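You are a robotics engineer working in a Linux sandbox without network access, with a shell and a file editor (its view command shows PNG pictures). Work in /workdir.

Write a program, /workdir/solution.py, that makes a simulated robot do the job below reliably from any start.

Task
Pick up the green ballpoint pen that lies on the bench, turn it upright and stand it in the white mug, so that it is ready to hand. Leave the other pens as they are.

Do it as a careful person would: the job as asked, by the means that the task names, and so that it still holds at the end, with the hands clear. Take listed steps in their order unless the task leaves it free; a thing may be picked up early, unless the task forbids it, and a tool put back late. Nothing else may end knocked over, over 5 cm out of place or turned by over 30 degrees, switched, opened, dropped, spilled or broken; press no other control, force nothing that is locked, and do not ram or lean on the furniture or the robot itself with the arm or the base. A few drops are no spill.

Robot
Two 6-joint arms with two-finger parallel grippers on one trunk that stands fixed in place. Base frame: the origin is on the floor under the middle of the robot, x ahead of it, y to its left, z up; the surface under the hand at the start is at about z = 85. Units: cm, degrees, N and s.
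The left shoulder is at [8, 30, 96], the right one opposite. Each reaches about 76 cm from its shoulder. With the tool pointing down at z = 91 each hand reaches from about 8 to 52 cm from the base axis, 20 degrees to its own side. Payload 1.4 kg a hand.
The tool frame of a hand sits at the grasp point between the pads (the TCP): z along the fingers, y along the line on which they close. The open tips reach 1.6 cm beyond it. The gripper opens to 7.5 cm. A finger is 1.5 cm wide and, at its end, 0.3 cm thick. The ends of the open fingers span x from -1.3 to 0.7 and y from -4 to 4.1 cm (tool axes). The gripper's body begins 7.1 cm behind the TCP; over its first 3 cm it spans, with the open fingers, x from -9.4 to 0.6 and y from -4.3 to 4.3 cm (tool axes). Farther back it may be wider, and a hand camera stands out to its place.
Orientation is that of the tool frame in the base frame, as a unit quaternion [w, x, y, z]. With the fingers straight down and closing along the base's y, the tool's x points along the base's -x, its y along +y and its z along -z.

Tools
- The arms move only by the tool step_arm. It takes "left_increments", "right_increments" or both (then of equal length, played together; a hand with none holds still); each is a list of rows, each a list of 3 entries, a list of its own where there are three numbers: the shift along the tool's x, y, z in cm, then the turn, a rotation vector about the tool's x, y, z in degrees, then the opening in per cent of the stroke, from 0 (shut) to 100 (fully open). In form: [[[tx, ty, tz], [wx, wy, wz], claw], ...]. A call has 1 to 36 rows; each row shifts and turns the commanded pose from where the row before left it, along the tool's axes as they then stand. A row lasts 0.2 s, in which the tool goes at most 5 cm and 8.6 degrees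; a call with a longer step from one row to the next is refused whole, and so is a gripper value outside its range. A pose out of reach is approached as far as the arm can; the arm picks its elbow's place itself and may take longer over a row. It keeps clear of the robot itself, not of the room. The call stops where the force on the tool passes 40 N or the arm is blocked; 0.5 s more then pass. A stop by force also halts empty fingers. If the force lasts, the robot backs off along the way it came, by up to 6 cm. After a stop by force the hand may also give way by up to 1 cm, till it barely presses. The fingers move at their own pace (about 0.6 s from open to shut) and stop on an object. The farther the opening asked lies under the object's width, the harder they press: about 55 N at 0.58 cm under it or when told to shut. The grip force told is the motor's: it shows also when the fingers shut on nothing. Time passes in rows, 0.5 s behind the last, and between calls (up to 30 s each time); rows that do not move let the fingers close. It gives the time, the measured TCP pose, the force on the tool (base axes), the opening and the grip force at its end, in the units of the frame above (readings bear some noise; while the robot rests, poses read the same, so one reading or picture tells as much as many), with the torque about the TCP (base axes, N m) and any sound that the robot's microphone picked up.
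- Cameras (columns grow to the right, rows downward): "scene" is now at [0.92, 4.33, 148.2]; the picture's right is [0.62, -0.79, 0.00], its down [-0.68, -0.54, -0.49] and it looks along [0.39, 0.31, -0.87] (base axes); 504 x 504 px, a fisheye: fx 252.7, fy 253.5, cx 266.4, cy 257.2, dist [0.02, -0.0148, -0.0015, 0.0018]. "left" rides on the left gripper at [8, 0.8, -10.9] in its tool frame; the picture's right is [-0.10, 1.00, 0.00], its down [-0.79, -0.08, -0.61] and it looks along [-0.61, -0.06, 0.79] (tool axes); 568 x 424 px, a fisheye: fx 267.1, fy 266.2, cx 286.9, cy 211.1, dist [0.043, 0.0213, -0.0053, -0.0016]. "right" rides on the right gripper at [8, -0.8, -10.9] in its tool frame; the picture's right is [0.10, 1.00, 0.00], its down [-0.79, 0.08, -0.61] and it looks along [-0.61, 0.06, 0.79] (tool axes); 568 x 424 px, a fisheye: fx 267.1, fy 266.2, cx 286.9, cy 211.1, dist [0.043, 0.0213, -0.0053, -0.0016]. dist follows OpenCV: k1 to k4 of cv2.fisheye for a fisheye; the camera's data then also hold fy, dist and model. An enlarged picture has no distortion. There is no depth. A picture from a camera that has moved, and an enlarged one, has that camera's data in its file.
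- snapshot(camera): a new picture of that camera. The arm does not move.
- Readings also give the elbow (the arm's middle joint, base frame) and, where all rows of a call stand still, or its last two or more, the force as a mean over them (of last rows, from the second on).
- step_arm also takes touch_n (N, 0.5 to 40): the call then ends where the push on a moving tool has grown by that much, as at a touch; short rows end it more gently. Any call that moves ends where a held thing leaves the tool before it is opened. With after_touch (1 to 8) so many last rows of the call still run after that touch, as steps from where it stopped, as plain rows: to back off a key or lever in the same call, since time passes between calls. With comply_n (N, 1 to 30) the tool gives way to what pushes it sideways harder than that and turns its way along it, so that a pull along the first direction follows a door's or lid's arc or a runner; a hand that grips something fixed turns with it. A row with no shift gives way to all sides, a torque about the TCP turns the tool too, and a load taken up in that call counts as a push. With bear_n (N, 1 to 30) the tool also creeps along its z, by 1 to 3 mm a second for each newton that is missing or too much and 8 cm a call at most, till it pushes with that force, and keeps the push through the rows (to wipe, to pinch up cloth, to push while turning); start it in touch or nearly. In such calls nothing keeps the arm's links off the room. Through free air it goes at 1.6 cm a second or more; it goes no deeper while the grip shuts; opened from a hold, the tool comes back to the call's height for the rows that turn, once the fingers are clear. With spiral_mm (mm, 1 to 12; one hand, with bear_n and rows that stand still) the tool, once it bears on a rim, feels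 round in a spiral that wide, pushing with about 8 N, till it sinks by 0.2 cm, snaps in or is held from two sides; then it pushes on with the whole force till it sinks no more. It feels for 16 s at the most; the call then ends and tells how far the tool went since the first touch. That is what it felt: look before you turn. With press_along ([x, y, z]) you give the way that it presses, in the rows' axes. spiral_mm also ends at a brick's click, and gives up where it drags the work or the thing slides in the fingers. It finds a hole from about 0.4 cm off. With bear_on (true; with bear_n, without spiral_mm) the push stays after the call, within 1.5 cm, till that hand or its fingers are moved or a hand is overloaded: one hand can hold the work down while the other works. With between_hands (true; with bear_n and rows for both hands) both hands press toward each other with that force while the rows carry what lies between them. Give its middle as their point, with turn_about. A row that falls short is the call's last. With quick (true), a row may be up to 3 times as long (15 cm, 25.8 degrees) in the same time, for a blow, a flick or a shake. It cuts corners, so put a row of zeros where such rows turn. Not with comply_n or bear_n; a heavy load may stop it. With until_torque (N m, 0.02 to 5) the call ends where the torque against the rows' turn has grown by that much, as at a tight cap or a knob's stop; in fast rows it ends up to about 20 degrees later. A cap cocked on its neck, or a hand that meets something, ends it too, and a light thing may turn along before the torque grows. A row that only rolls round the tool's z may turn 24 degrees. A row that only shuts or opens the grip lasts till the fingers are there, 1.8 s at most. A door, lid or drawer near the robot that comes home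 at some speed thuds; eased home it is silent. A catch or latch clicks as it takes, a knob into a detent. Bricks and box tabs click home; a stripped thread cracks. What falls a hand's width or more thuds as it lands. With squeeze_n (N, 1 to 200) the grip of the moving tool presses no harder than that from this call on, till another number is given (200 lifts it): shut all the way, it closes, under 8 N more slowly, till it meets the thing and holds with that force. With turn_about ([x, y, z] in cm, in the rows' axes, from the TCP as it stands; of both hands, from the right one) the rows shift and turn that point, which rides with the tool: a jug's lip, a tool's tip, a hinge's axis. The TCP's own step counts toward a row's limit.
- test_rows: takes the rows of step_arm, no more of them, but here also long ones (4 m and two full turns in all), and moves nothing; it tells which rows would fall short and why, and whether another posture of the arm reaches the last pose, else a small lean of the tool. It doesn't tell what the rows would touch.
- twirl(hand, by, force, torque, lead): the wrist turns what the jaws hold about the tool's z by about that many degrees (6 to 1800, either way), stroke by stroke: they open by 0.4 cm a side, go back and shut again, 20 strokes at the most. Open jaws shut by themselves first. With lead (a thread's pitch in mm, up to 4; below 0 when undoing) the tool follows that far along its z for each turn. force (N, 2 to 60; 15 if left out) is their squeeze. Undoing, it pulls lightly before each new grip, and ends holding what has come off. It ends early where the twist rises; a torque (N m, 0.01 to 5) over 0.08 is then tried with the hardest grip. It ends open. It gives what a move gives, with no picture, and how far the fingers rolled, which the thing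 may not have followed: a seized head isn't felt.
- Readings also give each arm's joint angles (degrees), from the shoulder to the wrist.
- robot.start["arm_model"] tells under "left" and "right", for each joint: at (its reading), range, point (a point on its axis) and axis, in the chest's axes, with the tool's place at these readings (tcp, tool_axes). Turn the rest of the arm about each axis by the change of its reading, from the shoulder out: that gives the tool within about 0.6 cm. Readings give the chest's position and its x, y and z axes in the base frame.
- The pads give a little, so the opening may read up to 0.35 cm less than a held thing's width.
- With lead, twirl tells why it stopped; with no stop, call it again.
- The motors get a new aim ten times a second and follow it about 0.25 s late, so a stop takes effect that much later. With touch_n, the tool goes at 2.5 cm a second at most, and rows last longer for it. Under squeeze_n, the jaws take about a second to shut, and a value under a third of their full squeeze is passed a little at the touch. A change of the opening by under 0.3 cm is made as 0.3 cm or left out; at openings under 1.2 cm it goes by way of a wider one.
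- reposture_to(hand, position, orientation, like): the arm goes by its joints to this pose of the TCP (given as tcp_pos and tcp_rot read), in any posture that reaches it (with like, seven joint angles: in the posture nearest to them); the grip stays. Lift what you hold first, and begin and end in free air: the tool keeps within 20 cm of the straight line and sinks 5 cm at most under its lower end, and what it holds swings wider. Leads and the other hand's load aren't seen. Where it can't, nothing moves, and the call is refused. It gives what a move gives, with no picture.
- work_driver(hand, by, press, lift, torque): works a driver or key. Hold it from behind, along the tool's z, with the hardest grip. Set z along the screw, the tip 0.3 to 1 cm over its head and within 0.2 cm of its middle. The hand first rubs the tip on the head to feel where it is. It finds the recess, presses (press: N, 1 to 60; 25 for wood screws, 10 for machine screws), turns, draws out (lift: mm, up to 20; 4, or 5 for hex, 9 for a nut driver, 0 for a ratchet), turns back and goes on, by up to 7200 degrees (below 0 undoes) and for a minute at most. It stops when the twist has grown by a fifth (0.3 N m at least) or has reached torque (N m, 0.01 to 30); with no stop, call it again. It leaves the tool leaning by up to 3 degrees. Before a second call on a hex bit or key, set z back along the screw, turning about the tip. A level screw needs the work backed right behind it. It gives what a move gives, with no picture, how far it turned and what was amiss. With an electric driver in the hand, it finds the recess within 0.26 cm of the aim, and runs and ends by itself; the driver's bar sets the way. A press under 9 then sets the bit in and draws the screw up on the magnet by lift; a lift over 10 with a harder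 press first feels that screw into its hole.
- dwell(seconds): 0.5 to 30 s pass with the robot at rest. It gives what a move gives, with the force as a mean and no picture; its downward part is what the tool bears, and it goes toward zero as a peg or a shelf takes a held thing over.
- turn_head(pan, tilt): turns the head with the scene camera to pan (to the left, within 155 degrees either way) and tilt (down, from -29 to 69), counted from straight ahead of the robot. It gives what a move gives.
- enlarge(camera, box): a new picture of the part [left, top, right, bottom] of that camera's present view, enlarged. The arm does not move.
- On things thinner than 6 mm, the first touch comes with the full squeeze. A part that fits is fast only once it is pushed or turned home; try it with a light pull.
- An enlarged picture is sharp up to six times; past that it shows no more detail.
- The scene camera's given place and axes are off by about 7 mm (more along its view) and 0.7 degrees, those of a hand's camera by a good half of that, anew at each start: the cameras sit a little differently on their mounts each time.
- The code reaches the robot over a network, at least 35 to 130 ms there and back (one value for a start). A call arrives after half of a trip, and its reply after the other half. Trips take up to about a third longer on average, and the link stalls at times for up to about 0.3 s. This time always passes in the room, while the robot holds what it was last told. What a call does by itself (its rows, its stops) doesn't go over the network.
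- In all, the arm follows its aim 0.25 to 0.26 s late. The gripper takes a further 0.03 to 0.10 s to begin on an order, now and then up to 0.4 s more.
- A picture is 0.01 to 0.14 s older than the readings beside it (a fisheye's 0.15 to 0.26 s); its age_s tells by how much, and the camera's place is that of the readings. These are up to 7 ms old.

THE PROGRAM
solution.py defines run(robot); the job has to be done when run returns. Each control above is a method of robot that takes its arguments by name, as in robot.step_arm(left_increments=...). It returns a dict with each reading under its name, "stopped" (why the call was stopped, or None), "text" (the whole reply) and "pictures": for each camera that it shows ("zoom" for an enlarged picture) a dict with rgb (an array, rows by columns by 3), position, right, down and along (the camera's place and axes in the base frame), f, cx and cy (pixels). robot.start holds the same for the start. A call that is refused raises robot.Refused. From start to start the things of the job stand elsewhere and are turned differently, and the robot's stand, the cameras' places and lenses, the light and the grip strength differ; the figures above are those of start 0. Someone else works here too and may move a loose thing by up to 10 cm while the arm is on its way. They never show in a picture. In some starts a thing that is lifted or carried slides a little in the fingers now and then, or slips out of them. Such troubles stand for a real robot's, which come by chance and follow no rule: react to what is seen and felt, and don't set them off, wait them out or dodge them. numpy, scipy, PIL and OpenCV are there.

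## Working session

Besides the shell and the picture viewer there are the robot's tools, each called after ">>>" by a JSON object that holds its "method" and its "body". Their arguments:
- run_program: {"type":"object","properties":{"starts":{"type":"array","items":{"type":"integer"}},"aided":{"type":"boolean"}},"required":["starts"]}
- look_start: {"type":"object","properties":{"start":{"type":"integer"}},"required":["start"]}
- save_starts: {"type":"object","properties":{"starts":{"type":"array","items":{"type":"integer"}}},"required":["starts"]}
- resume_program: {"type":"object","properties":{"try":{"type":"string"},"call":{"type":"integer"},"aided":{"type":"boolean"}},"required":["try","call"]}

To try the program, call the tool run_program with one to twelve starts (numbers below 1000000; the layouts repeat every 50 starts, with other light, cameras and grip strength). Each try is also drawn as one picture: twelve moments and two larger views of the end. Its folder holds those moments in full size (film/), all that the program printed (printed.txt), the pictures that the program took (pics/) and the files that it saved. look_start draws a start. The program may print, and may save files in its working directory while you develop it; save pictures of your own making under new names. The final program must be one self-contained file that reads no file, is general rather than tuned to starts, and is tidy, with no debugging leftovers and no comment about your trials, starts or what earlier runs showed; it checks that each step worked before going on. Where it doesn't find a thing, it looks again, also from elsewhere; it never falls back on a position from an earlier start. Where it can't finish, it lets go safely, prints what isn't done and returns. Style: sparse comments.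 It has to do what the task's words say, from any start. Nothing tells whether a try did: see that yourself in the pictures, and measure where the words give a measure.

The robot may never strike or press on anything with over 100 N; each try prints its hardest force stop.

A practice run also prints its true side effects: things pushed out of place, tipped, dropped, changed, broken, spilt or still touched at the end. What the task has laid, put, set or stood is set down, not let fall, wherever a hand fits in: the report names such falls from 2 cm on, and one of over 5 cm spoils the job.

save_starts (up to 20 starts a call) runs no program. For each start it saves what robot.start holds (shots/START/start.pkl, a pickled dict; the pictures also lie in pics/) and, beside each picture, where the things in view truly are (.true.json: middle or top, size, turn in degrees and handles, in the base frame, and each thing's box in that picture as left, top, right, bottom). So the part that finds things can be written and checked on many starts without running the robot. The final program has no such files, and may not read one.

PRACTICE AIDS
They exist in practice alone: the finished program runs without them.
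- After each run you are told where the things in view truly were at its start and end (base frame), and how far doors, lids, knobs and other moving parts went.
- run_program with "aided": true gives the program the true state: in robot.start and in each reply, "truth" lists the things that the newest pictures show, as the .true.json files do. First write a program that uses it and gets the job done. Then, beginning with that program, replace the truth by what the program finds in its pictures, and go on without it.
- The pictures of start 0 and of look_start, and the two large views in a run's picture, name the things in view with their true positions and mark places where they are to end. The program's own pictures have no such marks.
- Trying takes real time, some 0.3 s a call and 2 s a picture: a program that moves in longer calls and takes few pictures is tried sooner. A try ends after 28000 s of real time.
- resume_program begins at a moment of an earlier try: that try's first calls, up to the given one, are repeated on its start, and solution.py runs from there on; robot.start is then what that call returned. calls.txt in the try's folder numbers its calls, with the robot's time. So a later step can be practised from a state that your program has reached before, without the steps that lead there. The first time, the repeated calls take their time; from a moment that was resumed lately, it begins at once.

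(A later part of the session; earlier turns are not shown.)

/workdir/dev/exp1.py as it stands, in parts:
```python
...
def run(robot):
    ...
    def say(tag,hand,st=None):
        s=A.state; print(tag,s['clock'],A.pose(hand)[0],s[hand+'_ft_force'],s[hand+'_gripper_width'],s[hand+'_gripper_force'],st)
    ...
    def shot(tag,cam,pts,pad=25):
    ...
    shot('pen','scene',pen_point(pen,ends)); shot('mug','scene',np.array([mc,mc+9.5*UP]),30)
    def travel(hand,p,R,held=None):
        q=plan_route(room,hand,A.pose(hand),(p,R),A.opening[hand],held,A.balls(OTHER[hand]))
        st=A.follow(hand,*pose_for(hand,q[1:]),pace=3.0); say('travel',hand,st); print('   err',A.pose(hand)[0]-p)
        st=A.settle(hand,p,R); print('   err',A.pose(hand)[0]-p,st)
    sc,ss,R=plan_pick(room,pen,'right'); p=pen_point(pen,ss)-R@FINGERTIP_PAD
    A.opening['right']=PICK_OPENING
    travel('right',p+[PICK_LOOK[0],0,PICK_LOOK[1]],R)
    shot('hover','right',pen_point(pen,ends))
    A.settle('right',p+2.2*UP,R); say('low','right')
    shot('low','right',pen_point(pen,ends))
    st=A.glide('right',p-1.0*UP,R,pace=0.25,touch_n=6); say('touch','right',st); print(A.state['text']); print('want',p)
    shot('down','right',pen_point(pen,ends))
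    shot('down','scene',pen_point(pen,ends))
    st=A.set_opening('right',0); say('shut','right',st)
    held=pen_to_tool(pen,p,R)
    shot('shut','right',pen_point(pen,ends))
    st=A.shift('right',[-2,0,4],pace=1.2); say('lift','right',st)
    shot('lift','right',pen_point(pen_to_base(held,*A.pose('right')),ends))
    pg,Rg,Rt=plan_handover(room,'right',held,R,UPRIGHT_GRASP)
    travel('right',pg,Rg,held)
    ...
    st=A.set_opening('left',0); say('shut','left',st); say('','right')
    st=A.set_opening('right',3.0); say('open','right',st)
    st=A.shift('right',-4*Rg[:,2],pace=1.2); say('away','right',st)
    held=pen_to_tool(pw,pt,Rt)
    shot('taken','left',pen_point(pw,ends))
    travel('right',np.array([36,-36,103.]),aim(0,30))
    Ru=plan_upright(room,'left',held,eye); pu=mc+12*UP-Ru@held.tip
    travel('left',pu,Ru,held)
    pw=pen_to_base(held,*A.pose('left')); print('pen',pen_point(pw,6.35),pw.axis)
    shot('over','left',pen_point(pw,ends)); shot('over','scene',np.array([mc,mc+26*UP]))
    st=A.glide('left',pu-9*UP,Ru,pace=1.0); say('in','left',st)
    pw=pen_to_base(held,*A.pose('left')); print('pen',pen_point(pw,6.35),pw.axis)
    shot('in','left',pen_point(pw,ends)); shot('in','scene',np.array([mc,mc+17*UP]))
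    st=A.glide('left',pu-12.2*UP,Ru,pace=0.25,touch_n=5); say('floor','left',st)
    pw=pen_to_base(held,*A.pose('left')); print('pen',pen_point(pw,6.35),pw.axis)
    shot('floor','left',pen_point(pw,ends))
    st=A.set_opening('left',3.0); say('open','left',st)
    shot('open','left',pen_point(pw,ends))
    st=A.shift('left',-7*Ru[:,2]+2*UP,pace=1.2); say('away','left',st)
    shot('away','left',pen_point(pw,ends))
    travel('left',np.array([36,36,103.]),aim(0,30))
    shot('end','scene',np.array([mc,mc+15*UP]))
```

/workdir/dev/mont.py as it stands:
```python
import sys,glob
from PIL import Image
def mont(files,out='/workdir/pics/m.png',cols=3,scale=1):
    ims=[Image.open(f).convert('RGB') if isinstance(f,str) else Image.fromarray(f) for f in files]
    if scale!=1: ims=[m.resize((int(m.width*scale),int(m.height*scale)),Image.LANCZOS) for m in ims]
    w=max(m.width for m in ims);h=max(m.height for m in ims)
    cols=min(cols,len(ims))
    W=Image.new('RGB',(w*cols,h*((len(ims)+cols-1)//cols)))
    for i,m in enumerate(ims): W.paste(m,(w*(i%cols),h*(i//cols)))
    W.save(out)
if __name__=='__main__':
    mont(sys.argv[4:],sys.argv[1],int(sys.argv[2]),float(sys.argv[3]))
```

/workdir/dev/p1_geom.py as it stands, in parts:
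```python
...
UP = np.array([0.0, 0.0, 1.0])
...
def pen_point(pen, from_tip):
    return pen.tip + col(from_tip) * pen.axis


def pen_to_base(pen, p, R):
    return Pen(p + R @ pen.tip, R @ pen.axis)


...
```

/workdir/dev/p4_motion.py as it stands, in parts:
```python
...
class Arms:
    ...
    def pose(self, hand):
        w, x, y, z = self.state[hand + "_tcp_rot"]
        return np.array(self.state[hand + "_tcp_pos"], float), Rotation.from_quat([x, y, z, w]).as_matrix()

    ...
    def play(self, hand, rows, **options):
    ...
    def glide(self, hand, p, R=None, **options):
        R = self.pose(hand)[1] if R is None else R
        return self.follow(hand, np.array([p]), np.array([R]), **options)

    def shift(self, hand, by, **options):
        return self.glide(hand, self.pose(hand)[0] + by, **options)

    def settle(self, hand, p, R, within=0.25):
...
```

```bash
cd /workdir; cut -c1-260 runs/007_start1/printed.txt | grep -v "^  shot" | head -50; cat > dev/showlog.py <<'EOF'
import pickle,sys
from mont import mont
import cv2
log=pickle.load(open(sys.argv[1]+'/log.pkl','rb'))
print([(i,l['tag'],l['cam']) for i,l in enumerate(log)])
ims=[]
for a in sys.argv[2:]:
    l=log[int(a.rstrip('p'))]
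    im=l['pic' if a.endswith('p') else 'zoom']['rgb'].copy()
    cv2.putText(im,l['tag']+' '+l['cam'],(5,15),0,.5,(255,255,0))
    ims.append(im)
if ims: mont(ims,cols=3)
EOF
cd dev; python3 showlog.py ../runs/007_start1 2 3 4 4p 5 6p
```

```text
travel 11.4 [55.18 -5.29 93.47] [-9.0, -6.5, -2.8] 3.37 0.0 None
   err [-0.2  -0.16  0.81]
   err [ 0.14 -0.01  0.  ] None
low 15.3 [57.91 -5.17 88.91] [-1.4, -0.4, 0.2] 3.37 0.0 None
touch 17.1 [57.9  -5.21 88.72] [-5.9, -2.8, -1.7] 3.37 0.0 stopped in row 5 (right hand): the force on the tool changed by as much as was asked; the commanded pose now lies on the row's line, as far along as the tool got
clock: 17.1
left_tcp_pos: [36.03, 36.03, 102.76]
left_tcp_rot: [0.253, -0.001, 0.968, 0.0]
left_ft_force: [-0.4, -0.9, -1.1]
left_wrist_torque: [0.0, -0.01, 0.02]
left_gripper_width: 7.5
left_gripper_force: 0.0
left_joint angles: [-13.2, -8.8, 0.0, 103.8, 56.3, 83.5, -11.4]
left_elbow: [4.01, 29.49, 122.1]
right_tcp_pos: [57.9, -5.21, 88.72]
right_tcp_rot: [0.291, -0.004, 0.957, 0.002]
right_ft_force: [-5.9, -2.8, -1.7]
right_wrist_torque: [-0.02, -0.01, -0.03]
right_gripper_width: 3.37
right_gripper_force: 0.0
right_joint angles: [28.1, 54.4, 0.0, 49.4, 45.4, 104.9, 23.5]
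right_elbow: [26.69, -18.91, 111.4]
right joints allow a turn about the tool's z of: [90.0, -140.0]
chest position: [-0.0, 0.01, 95.99]
chest axes: [[1.0, 0.0, 0.0], [0.0, 1.0, 0.0], [0.0, 0.0, 1.0]]
head pan, tilt: [-0.1, 48.0]
stopped in row 5 (right hand): the force on the tool changed by as much as was asked; the commanded pose now lies on the row's line, as far along as the tool got
want [57.88 -5.13 86.66]
shut 18.8 [58.09 -5.11 89.41] [-5.8, -2.2, -0.7] 0.0 38.8 None
lift 20.8 [56.38 -5.36 92.08] [11.2, 5.2, 1.0] 0.0 39.2 None
travel 25.3 [51.71 -6.03 97.56] [3.7, 2.3, 0.4] 0.0 39.1 None
   err [-0.18  0.33  0.36]
   err [-0.08 -0.07  0.17] None
pen [53.84 -4.39 97.88] [0.59 0.59 0.54]
travel 31.9 [ 53.49   3.03 103.03] [-6.0, 2.2, -1.0] 4.5 0.2 None
   err [-0.38  0.23  0.24]
   err [ 0.06  0.02 -0.03] None
take 34.9 [ 56.51  -1.41 100.7 ] [-5.1, 2.3, -0.4] 4.5 0.1 None
shut 36.6 [ 56.7   -1.45 100.65] [-4.4, 1.3, -0.9] 0.0 33.4 None
 36.6 [51.8  -6.4  97.38] [-2.1, 0.1, -0.2] 0.0 39.1 None
open 37.8 [51.79 -6.37 97.37] [-2.8, -0.7, 0.8] 3.0 0.0 None
away 39.6 [49.69 -8.72 98.72] [3.0, 2.2, 0.6] 3.0 0.1 None
travel 43.1 [ 35.78 -36.   102.71] [1.5, 0.7, -1.4] 3.0 0.1 None
   err [-0.22  0.   -0.29]
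   err [-0.04 -0.08  0.2 ] None
travel 48.8 [ 55.88  10.31 107.37] [7.7, -3.0, 1.9] 0.0 33.9 None
   err [ 0.21 -0.21 -0.7 ]
   err [-0.05 -0.1  -0.05] None
pen [ 55.83  10.33 103.3 ] [-0.  0.  1.]
in 52.9 [ 55.74  10.58 100.36] [2.5, -2.0, 2.6] 0.0 33.5 None
[(0, 'pen', 'scene'), (1, 'mug', 'scene'), (2, 'hover', 'right'), (3, 'low', 'right'), (4, 'down', 'right'), (5, 'down', 'scene'), (6, 'shut', 'right'), (7, 'lift', 'right'), (8, 'offer', 'scene'), (9, 'pretake', 'left'), (10, 'take', 'left'), (11, 'take', 'scene'), (12, 'taken', 'left'), (13, 'over', 'left'), (14, 'over', 'scene'), (15, 'in', 'left'), (16, 'in', 'scene'), (17, 'floor', 'left'), (18, 'open', 'left'), (19, 'away', 'left'), (20, 'end', 'scene')]
```

View /workdir/pics/m.png

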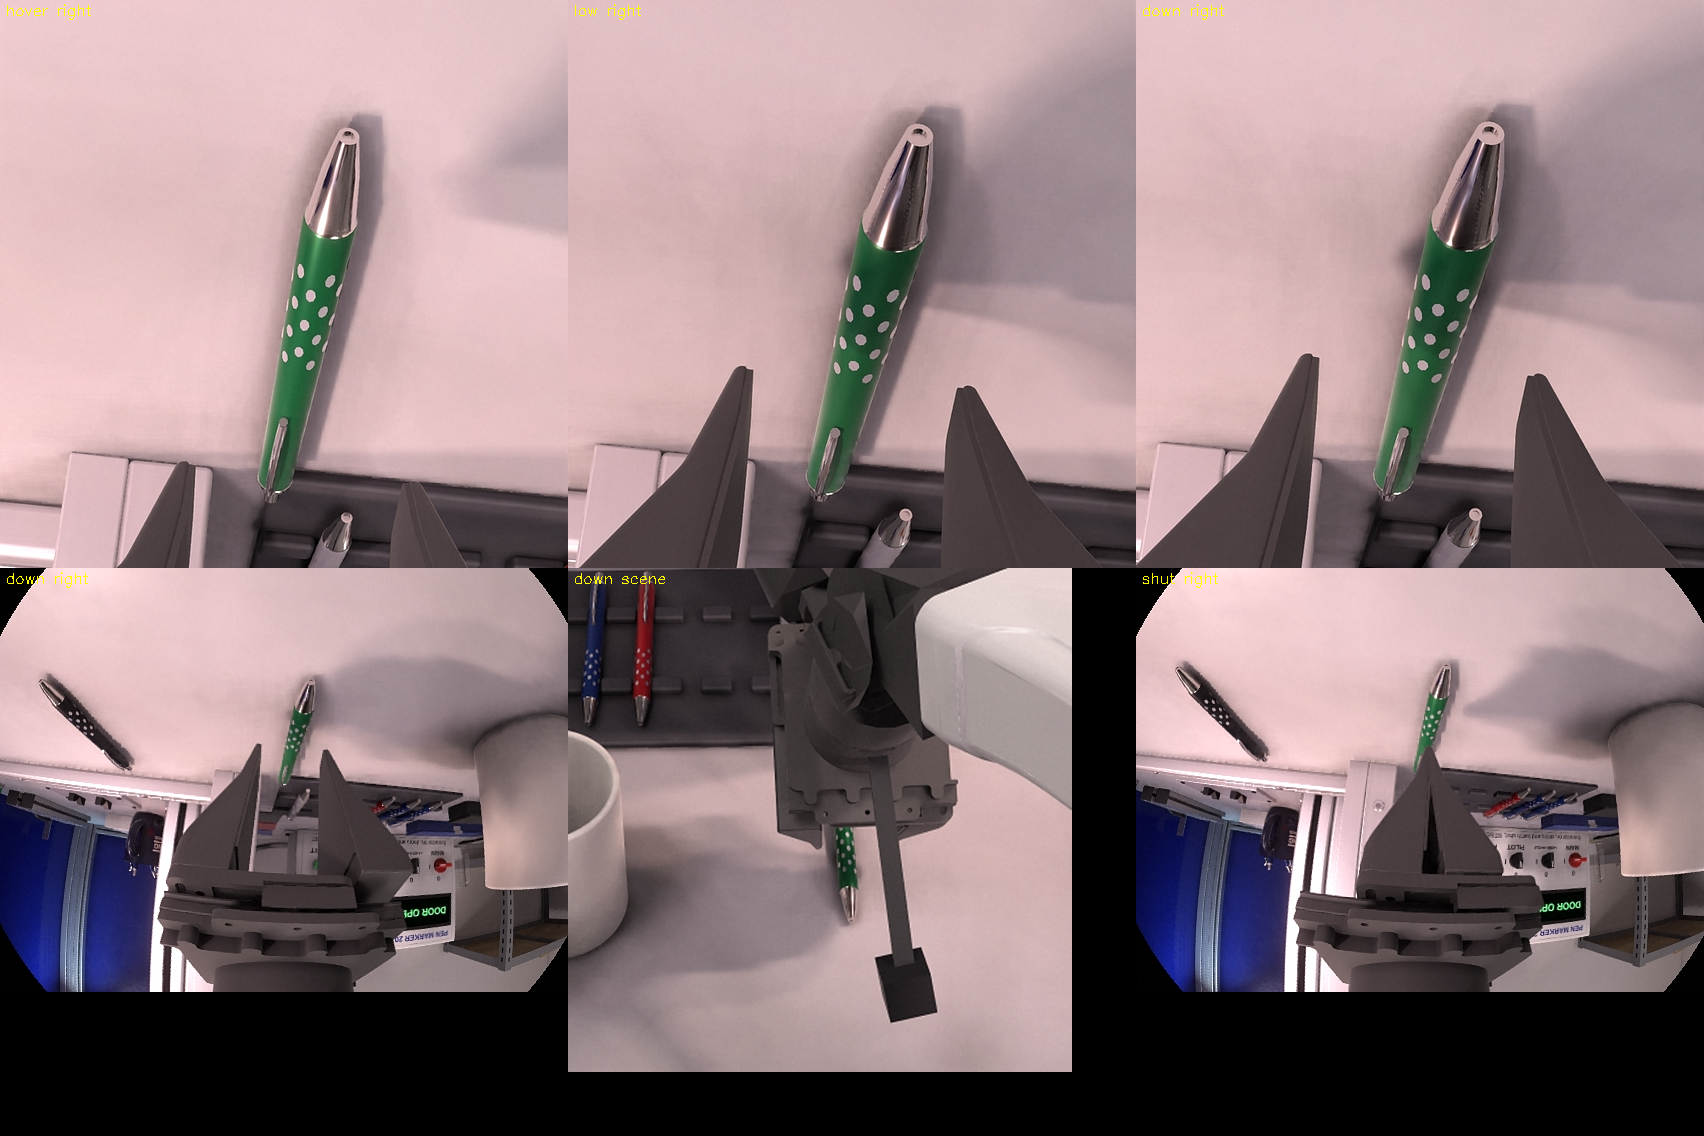

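```bash
cd /workdir/dev; python3 - <<'EOF'
s=open('exp1.py').read()
a=s.index("    st=A.glide('right',p-1.0*UP")
b=s.index("    shot('down','right'")
s=s[:a]+'''    for i in range(12):
        st=A.shift('right',-0.35*UP); say('step%d'%i,'right',st)
    A.settle('right',p+2.2*UP,R); say('low','right')
    for n in (2,4):
        st=A.play('right',[(np.zeros(3),np.zeros(3))]*10,bear_n=n,press_along=(R.T@-UP).tolist()); say('bear%d'%n,'right',st); print(A.state['text'].split('head pan')[1])
        st=A.play('right',[(np.zeros(3),np.zeros(3))]*10,bear_n=n,press_along=(R.T@-UP).tolist()); say('bear%d'%n,'right',st)
        st=A.play('right',[(np.zeros(3),np.zeros(3))]*2); say('rest','right',st)
        if n==2: A.settle('right',p+2.2*UP,R); say('low','right')
    print('want',p)
'''+s[b:]
a=s.index("    st=A.glide('left',pu-12.2*UP")
b=s.index("    pw=pen_to_base(held,*A.pose('left')); print('pen',pen_point(pw,6.35),pw.axis)\n    shot('floor'")
s=s[:a]+'''    for i in range(3):
        st=A.play('left',[(np.zeros(3),np.zeros(3))]*10,bear_n=2,press_along=(Ru.T@-UP).tolist()); say('bear','left',st)
'''+s[b:]
s=s.replace("st=A.glide('left',pu-9*UP,Ru,pace=1.0)","st=A.glide('left',pu-9.5*UP,Ru,pace=1.0)")
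open('exp1.py','w').write(s)
EOF
cat p1_geom.py p3_plan.py p4_motion.py exp1.py > ../solution.py
```

```text
(no output)
```

>>> {"method": "run_program", "body": {"starts": [1], "aided": true}}

```text
start 1: the program ran to its end; ended at 98 s after 99 calls; force stops 0; side effects: none; picture: runs/008_start1/film.png
truly, at the start (base frame, cm): blank ballpoint pen middle [60.6, -5.1, 85.8], turned 85.0 degrees; mug middle [54.0, 10.8, 89.7], turned 169.0 degrees; blank ballpoint pen middle [61.3, -19.9, 85.7], turned -90.0 degrees; pen button middle [68.2, -19.9, 85.5], slid to -0.0 (shut 0.0, open 0.5); pen case lid middle [71.8, 26.0, 86.9], turned to -0.0 degrees (shut 0.0, open 100.0); pen case middle [72.0, 26.0, 85.8], turned -90.0 degrees; index card middle [73.0, 45.0, 85.1], turned -86.0 degrees; blank ballpoint pen middle [74.9, 12.6, 86.2], turned -90.0 degrees; top drawer unit drawer middle [67.0, 37.0, 58.8], slid to 0.0 (shut 0.0, open 45.5); blank ballpoint pen middle [74.9, 9.6, 86.2], turned -90.0 degrees; blank ballpoint pen middle [74.9, 6.4, 86.2], turned 90.0 degrees; pen tray middle [75.5, 5.0, 85.5], turned -90.0 degrees; pen case lid middle [83.8, 26.5, 86.9], turned to -0.0 degrees (shut 0.0, open 100.0); pen case middle [84.0, 26.5, 85.8], turned -90.0 degrees
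truly, at the end (base frame, cm): blank ballpoint pen middle [56.8, 10.9, 92.6], turned 65.0 degrees; mug middle [55.7, 14.4, 89.7], turned 169.0 degrees; pen button middle [57.1, 11.0, 99.5], slid to -0.0 (shut 0.0, open 0.5); blank ballpoint pen middle [61.3, -19.9, 85.7], turned -90.0 degrees; pen case lid middle [71.8, 26.0, 86.9], turned to -0.0 degrees (shut 0.0, open 100.0); pen case middle [72.0, 26.0, 85.8], turned -90.0 degrees; index card middle [73.0, 45.0, 85.1], turned -86.0 degrees
truly, parts that move: pen button slides from 0 (shut) to 5 (open) mm: -0 at the start, -0 to -0 on the way, -0 at the end; pen case lid turns from 0 (shut) to 100 (open) degrees: -0 at the start, -0 to -0 on the way, -0 at the end; top drawer unit drawer slides from 0 (shut) to 455 (open) mm: 0 at the start, 0 to 0 on the way, 0 at the end; pen case lid turns from 0 (shut) to 100 (open) degrees: -0 at the start, -0 to -0 on the way, -0 at the end; pen case lid turns from 0 (shut) to 100 (open) degrees: -0 at the start, -0 to -0 on the way, -0 at the end; emergency stop slides from 0 (shut) to 8 (open) mm: 0 at the start, 0 to 0 on the way, 0 at the end; start button slides from 0 (shut) to 5 (open) mm: -0 at the start, -0 to -0 on the way, -0 at the end
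ke 61.6 [ 56.59  -1.5  100.51] [-3.6, 0.8, 0.1] 4.5 0.2 None
  shot take [([53.6, -4.7, 97.6], 70.0, 59)] [([57.7, -0.4, 100.9], [-0.59, -0.62, -0.52])] [([54.0, 10.8, 89.7], 169.0)]
  shot take [([53.6, -4.7, 97.6], 70.0, 59)] [([57.7, -0.4, 100.9], [-0.59, -0.62, -0.52])] [([54.0, 10.8, 89.7], 169.0)]
shut 63.3 [ 56.57  -1.8  100.89] [-2.5, 1.8, 0.5] 1.19 51.1 None
 63.3 [51.73 -6.46 97.19] [1.3, 0.9, 0.3] 0.86 51.0 None
open 64.5 [51.88 -6.37 97.41] [3.5, 1.3, 0.4] 2.96 0.1 None
away 66.3 [49.64 -8.83 99.37] [4.2, 2.2, -0.3] 2.96 0.1 None
  shot taken [([53.4, -4.6, 97.0], 71.0, 59)] [([57.5, -0.3, 100.4], [-0.6, -0.61, -0.52])] [([54.0, 10.8, 89.7], 169.0)]
travel 69.8 [ 35.78 -36.15 102.82] [0.9, 1.2, -1.3] 2.96 0.0 None
   err [-0.22 -0.15 -0.18]
   err [-0.11 -0.14  0.12] None
travel 74.5 [ 55.68   9.79 107.19] [4.4, -2.6, 1.6] 1.18 51.0 None
   err [ 0.01 -0.73 -0.88]
   err [ 0.09  0.36 -0.03] None
pen [ 55.97  10.83 103.32] [-0.   -0.01  1.  ]
  shot over [([55.3, 11.2, 101.2], 63.0, 2)] [([55.6, 11.3, 108.1], [-0.02, 0.02, -1.0])] [([55.8, 14.6, 89.7], 165.0)]
  shot over [([55.3, 11.2, 101.2], 63.0, 2)] [([55.6, 11.3, 108.1], [-0.02, 0.02, -1.0])] [([55.8, 14.6, 89.7], 165.0)]
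in 80.5 [ 56.01  10.66 100.35] [2.7, -1.7, 2.5] 1.18 50.9 None
pen [56.4  10.56 95.65] [-0.04  0.    1.  ]
  shot in [([56.0, 11.3, 93.6], 63.0, 2)] [([56.0, 11.3, 100.4], [0.02, 0.03, -1.0])] [([55.8, 14.6, 89.7], 165.0)]
  shot in [([56.0, 11.3, 93.6], 63.0, 2)] [([56.0, 11.3, 100.4], [0.02, 0.03, -1.0])] [([55.8, 14.6, 89.7], 165.0)]
bear 83.6 [56.21 10.59 99.41] [-0.5, -0.2, 3.8] 1.18 50.5 None
bear 86.2 [56.45 10.42 99.42] [-0.4, 0.9, 4.0] 1.18 51.1 None
bear 88.8 [56.51 10.37 99.4 ] [-1.1, 0.1, 4.5] 1.18 50.8 None
pen [57.12 10.16 94.72] [-0.09  0.03  1.  ]
  shot floor [([56.8, 10.9, 92.7], 63.0, 4)] [([56.5, 11.0, 99.5], [0.07, 0.01, -1.0])] [([55.7, 14.3, 89.8], 169.0)]
open 90.5 [56.61 10.38 99.65] [-0.2, 0.3, 1.0] 2.98 0.1 None
  shot open [([56.8, 10.9, 92.6], 65.0, 2)] [([57.1, 11.0, 99.5], [-0.03, 0.02, -1.0])] [([55.7, 14.4, 89.7], 169.0)]
away 93.2 [ 50.38  12.91 101.5 ] [4.9, -2.4, -0.7] 2.98 0.1 None
  shot away [([56.8, 10.9, 92.6], 65.0, 2)] [([57.1, 11.0, 99.5], [-0.03, 0.02, -1.0])] [([55.7, 14.4, 89.7], 169.0)]
travel 96.5 [ 35.75  36.17 102.63] [1.3, -0.6, 0.3] 2.98 0.0 None
   err [-0.25  0.17 -0.37]
   err [-0.13  0.09  0.05] None
  shot end [([56.8, 10.9, 92.6], 65.0, 2)] [([57.1, 11.0, 99.5], [-0.03, 0.02, -1.0])] [([55.7, 14.4, 89.7], 169.0)]
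```

```bash
cd /workdir; cut -c1-260 runs/008_start1/printed.txt | head -62; cd dev; python3 showlog.py ../runs/008_start1 4 7 8 9 10 11 12 13p 14
```

```text
  shot pen [([60.6, -5.1, 85.8], 85.0, 89)] [] [([54.0, 10.8, 89.7], 169.0)]
  shot mug [([60.6, -5.1, 85.8], 85.0, 89)] [] [([54.0, 10.8, 89.7], 169.0)]
travel 11.6 [55.2  -5.56 93.27] [-9.2, -6.3, -2.3] 3.37 0.0 None
   err [-0.18 -0.43  0.61]
   err [ 0.14  0.12 -0.07] None
  shot hover [([60.6, -5.1, 85.8], 85.0, 89)] [] [([54.0, 10.8, 89.7], 169.0)]
low 15.3 [58.11 -5.07 88.91] [1.5, 1.4, 1.4] 3.37 0.0 None
  shot low [([60.6, -5.1, 85.8], 85.0, 89)] [([67.5, -5.0, 85.8], [-1.0, -0.01, -0.03])] [([54.0, 10.8, 89.7], 169.0)]
step0 16.4 [58.17 -5.04 88.82] [1.8, 1.8, 1.9] 3.37 0.0 None
step1 17.2 [58.04 -5.11 88.17] [-1.2, 0.3, 0.4] 3.37 0.0 None
step2 18.0 [58.05 -5.1  87.8 ] [-0.7, -0.6, 0.7] 3.37 0.0 None
step3 18.8 [58.07 -5.11 87.48] [-1.3, 0.3, -0.1] 3.37 0.0 None
step4 19.6 [58.08 -5.09 87.27] [-4.7, -1.4, 1.2] 3.37 0.1 None
step5 20.4 [58.13 -5.08 86.97] [5.5, 3.9, 1.2] 3.37 0.1 None
step6 21.2 [58.11 -5.02 86.89] [0.7, 1.0, 4.7] 3.36 0.0 None
step7 22.1 [58.15 -5.07 86.89] [3.5, 2.4, 5.7] 3.36 0.0 None
step8 22.9 [58.15 -5.07 86.9 ] [7.7, 5.1, 6.5] 3.36 0.1 None
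step9 23.7 [58.14 -5.04 86.85] [3.8, 3.2, 7.5] 3.35 0.1 None
step10 24.7 [58.14 -5.05 86.86] [3.6, 2.8, 8.1] 3.35 0.0 None
step11 25.5 [58.15 -5.05 86.82] [4.2, 3.6, 10.1] 3.35 0.1 None
low 29.1 [57.84 -5.06 88.75] [8.5, 3.5, 0.7] 3.37 0.1 None
bear2 31.8 [57.89 -5.11 86.93] [5.6, 3.1, 4.5] 3.36 0.0 None
, tilt: [-0.1, 48.0]
bear2 34.4 [57.89 -5.1  86.92] [7.0, 4.6, 5.6] 3.36 0.1 None
rest 35.4 [57.88 -5.1  86.92] [6.6, 4.7, 5.4] 3.36 0.1 None
low 38.2 [57.91 -5.03 89.04] [-3.9, -2.0, -2.1] 3.37 0.1 None
bear4 40.8 [58.13 -4.9  86.95] [5.8, 3.9, 2.2] 3.36 0.1 None
, tilt: [-0.1, 48.0]
bear4 43.4 [58.14 -4.92 86.9 ] [6.6, 4.5, 5.8] 3.36 0.1 None
rest 44.5 [58.13 -4.92 86.9 ] [7.1, 4.1, 5.6] 3.36 0.1 None
want [57.88 -5.13 86.66]
  shot down [([60.6, -5.1, 85.8], 85.0, 89)] [([67.5, -5.0, 85.8], [-1.0, -0.01, -0.03])] [([54.0, 10.8, 89.7], 169.0)]
  shot down [([60.6, -5.1, 85.8], 85.0, 89)] [([67.5, -5.0, 85.8], [-1.0, -0.01, -0.03])] [([54.0, 10.8, 89.7], 169.0)]
shut 46.1 [58.28 -4.94 86.89] [4.7, 2.7, 4.0] 0.86 51.2 None
  shot shut [([60.7, -5.2, 85.8], 85.0, 88)] [] [([54.0, 10.8, 89.7], 169.0)]
lift 48.2 [56.22 -5.02 89.04] [8.3, 4.3, -0.2] 0.86 50.4 None
  shot lift [([58.7, -5.4, 87.8], 93.0, 90)] [] [([54.0, 10.8, 89.7], 169.0)]
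travel 52.1 [51.72 -6.2  97.36] [4.8, 2.4, -0.1] 0.86 51.2 None
   err [-0.17  0.16  0.16]
   err [-0.   -0.05  0.17] None
pen [53.93 -4.38 97.87] [0.6  0.59 0.54]
  shot offer [([53.6, -4.7, 97.6], 70.0, 59)] [] [([54.0, 10.8, 89.7], 169.0)]
travel 57.0 [ 53.48   2.94 103.53] [-6.6, 2.3, -2.2] 4.5 0.1 None
   err [-0.5   0.14  0.75]
   err [ 0.04 -0.04 -0.17] None
  shot pretake [([53.6, -4.7, 97.6], 70.0, 59)] [([57.7, -0.4, 100.9], [-0.59, -0.62, -0.52])] [([54.0, 10.8, 89.7], 169.0)]
take 61.6 [ 56.59  -1.5  100.51] [-3.6, 0.8, 0.1] 4.5 0.2 None
  shot take [([53.6, -4.7, 97.6], 70.0, 59)] [([57.7, -0.4, 100.9], [-0.59, -0.62, -0.52])] [([54.0, 10.8, 89.7], 169.0)]
  shot take [([53.6, -4.7, 97.6], 70.0, 59)] [([57.7, -0.4, 100.9], [-0.59, -0.62, -0.52])] [([54.0, 10.8, 89.7], 169.0)]
shut 63.3 [ 56.57  -1.8  100.89] [-2.5, 1.8, 0.5] 1.19 51.1 None
 63.3 [51.73 -6.46 97.19] [1.3, 0.9, 0.3] 0.86 51.0 None
open 64.5 [51.88 -6.37 97.41] [3.5, 1.3, 0.4] 2.96 0.1 None
away 66.3 [49.64 -8.83 99.37] [4.2, 2.2, -0.3] 2.96 0.1 None
  shot taken [([53.4, -4.6, 97.0], 71.0, 59)] [([57.5, -0.3, 100.4], [-0.6, -0.61, -0.52])] [([54.0, 10.8, 89.7], 169.0)]
travel 69.8 [ 35.78 -36.15 102.82] [0.9, 1.2, -1.3] 2.96 0.0 None
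   err [-0.22 -0.15 -0.18]
   err [-0.11 -0.14  0.12] None
travel 74.5 [ 55.68   9.79 107.19] [4.4, -2.6, 1.6] 1.18 51.0 None
   err [ 0.01 -0.73 -0.88]
   err [ 0.09  0.36 -0.03] None
pen [ 55.97  10.83 103.32] [-0.   -0.01  1.  ]
  shot over [([55.3, 11.2, 101.2], 63.0, 2)] [([55.6, 11.3, 108.1], [-0.02, 0.02, -1.0])] [([55.8, 14.6, 89.7], 165.0)]
[(0, 'pen', 'scene'), (1, 'mug', 'scene'), (2, 'hover', 'right'), (3, 'low', 'right'), (4, 'down', 'right'), (5, 'down', 'scene'), (6, 'shut', 'right'), (7, 'lift', 'right'), (8, 'offer', 'scene'), (9, 'pretake', 'left'), (10, 'take', 'left'), (11, 'take', 'scene'), (12, 'taken', 'left'), (13, 'over', 'left'), (14, 'over', 'scene'), (15, 'in', 'left'), (16, 'in', 'scene'), (17, 'floor', 'left'), (18, 'open', 'left'), (19, 'away', 'left'), (20, 'end', 'scene')]
```

View /workdir/pics/m.png

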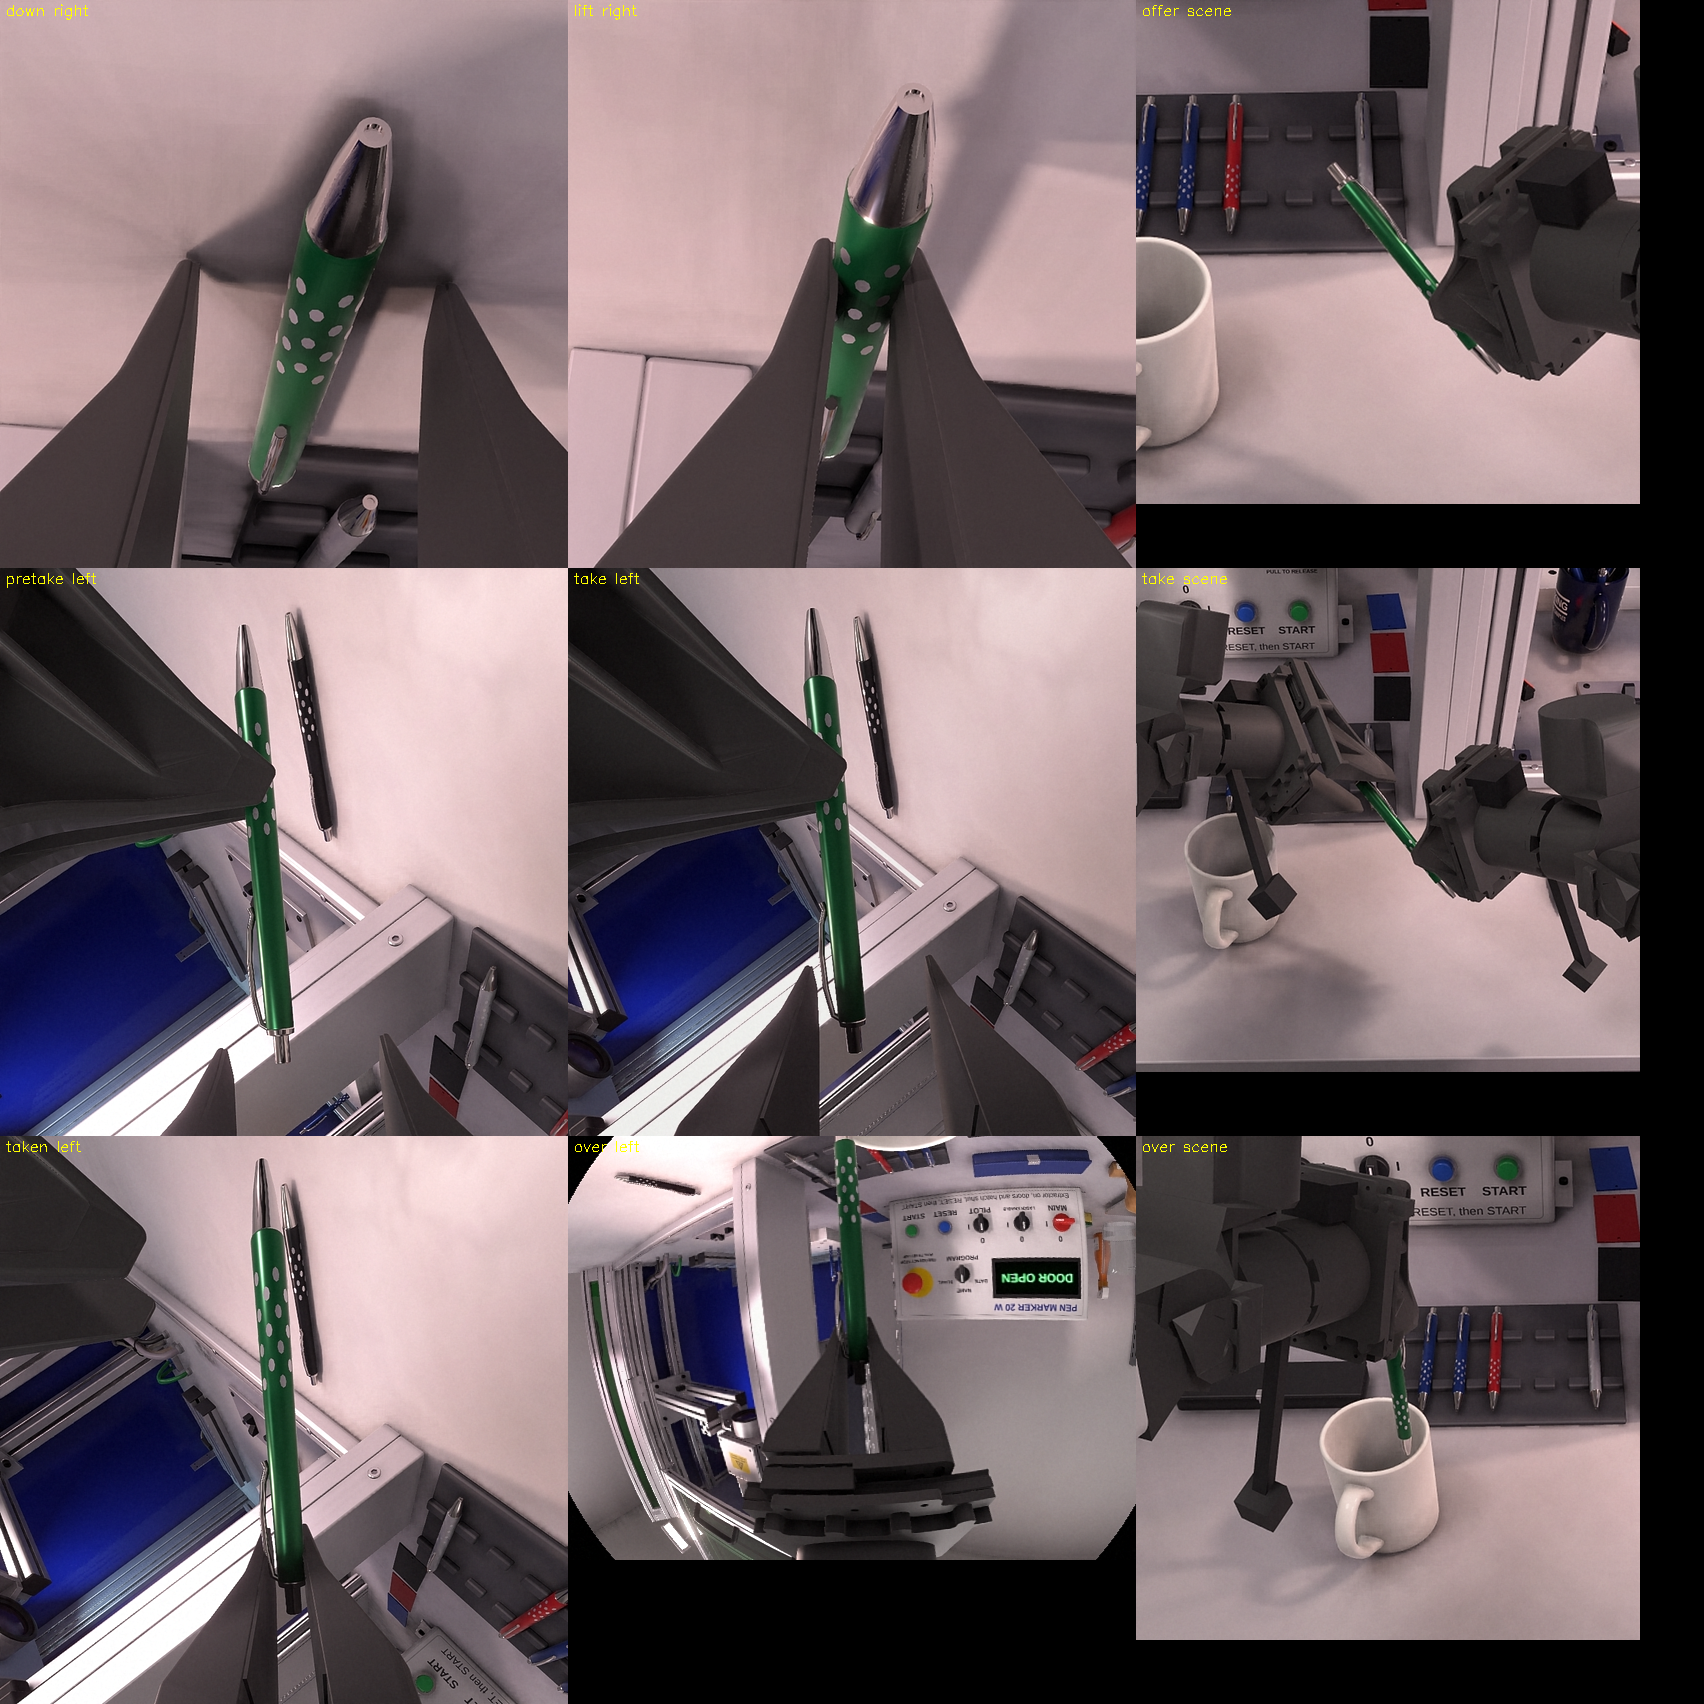

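```bash
cd /workdir/dev; python3 - <<'EOF'
s=open('exp1.py').read()
a=s.index("    def travel(")
s=s[:a]+'''    shot('wide','scene',np.array([[36,-42,85],[36,42,85],[78,-42,85],[78,42,95.]]),0)
'''
open('exp2.py','w').write(s)
EOF
cat p1_geom.py p3_plan.py p4_motion.py exp2.py > ../solution.py
```

```text
(no output)
```

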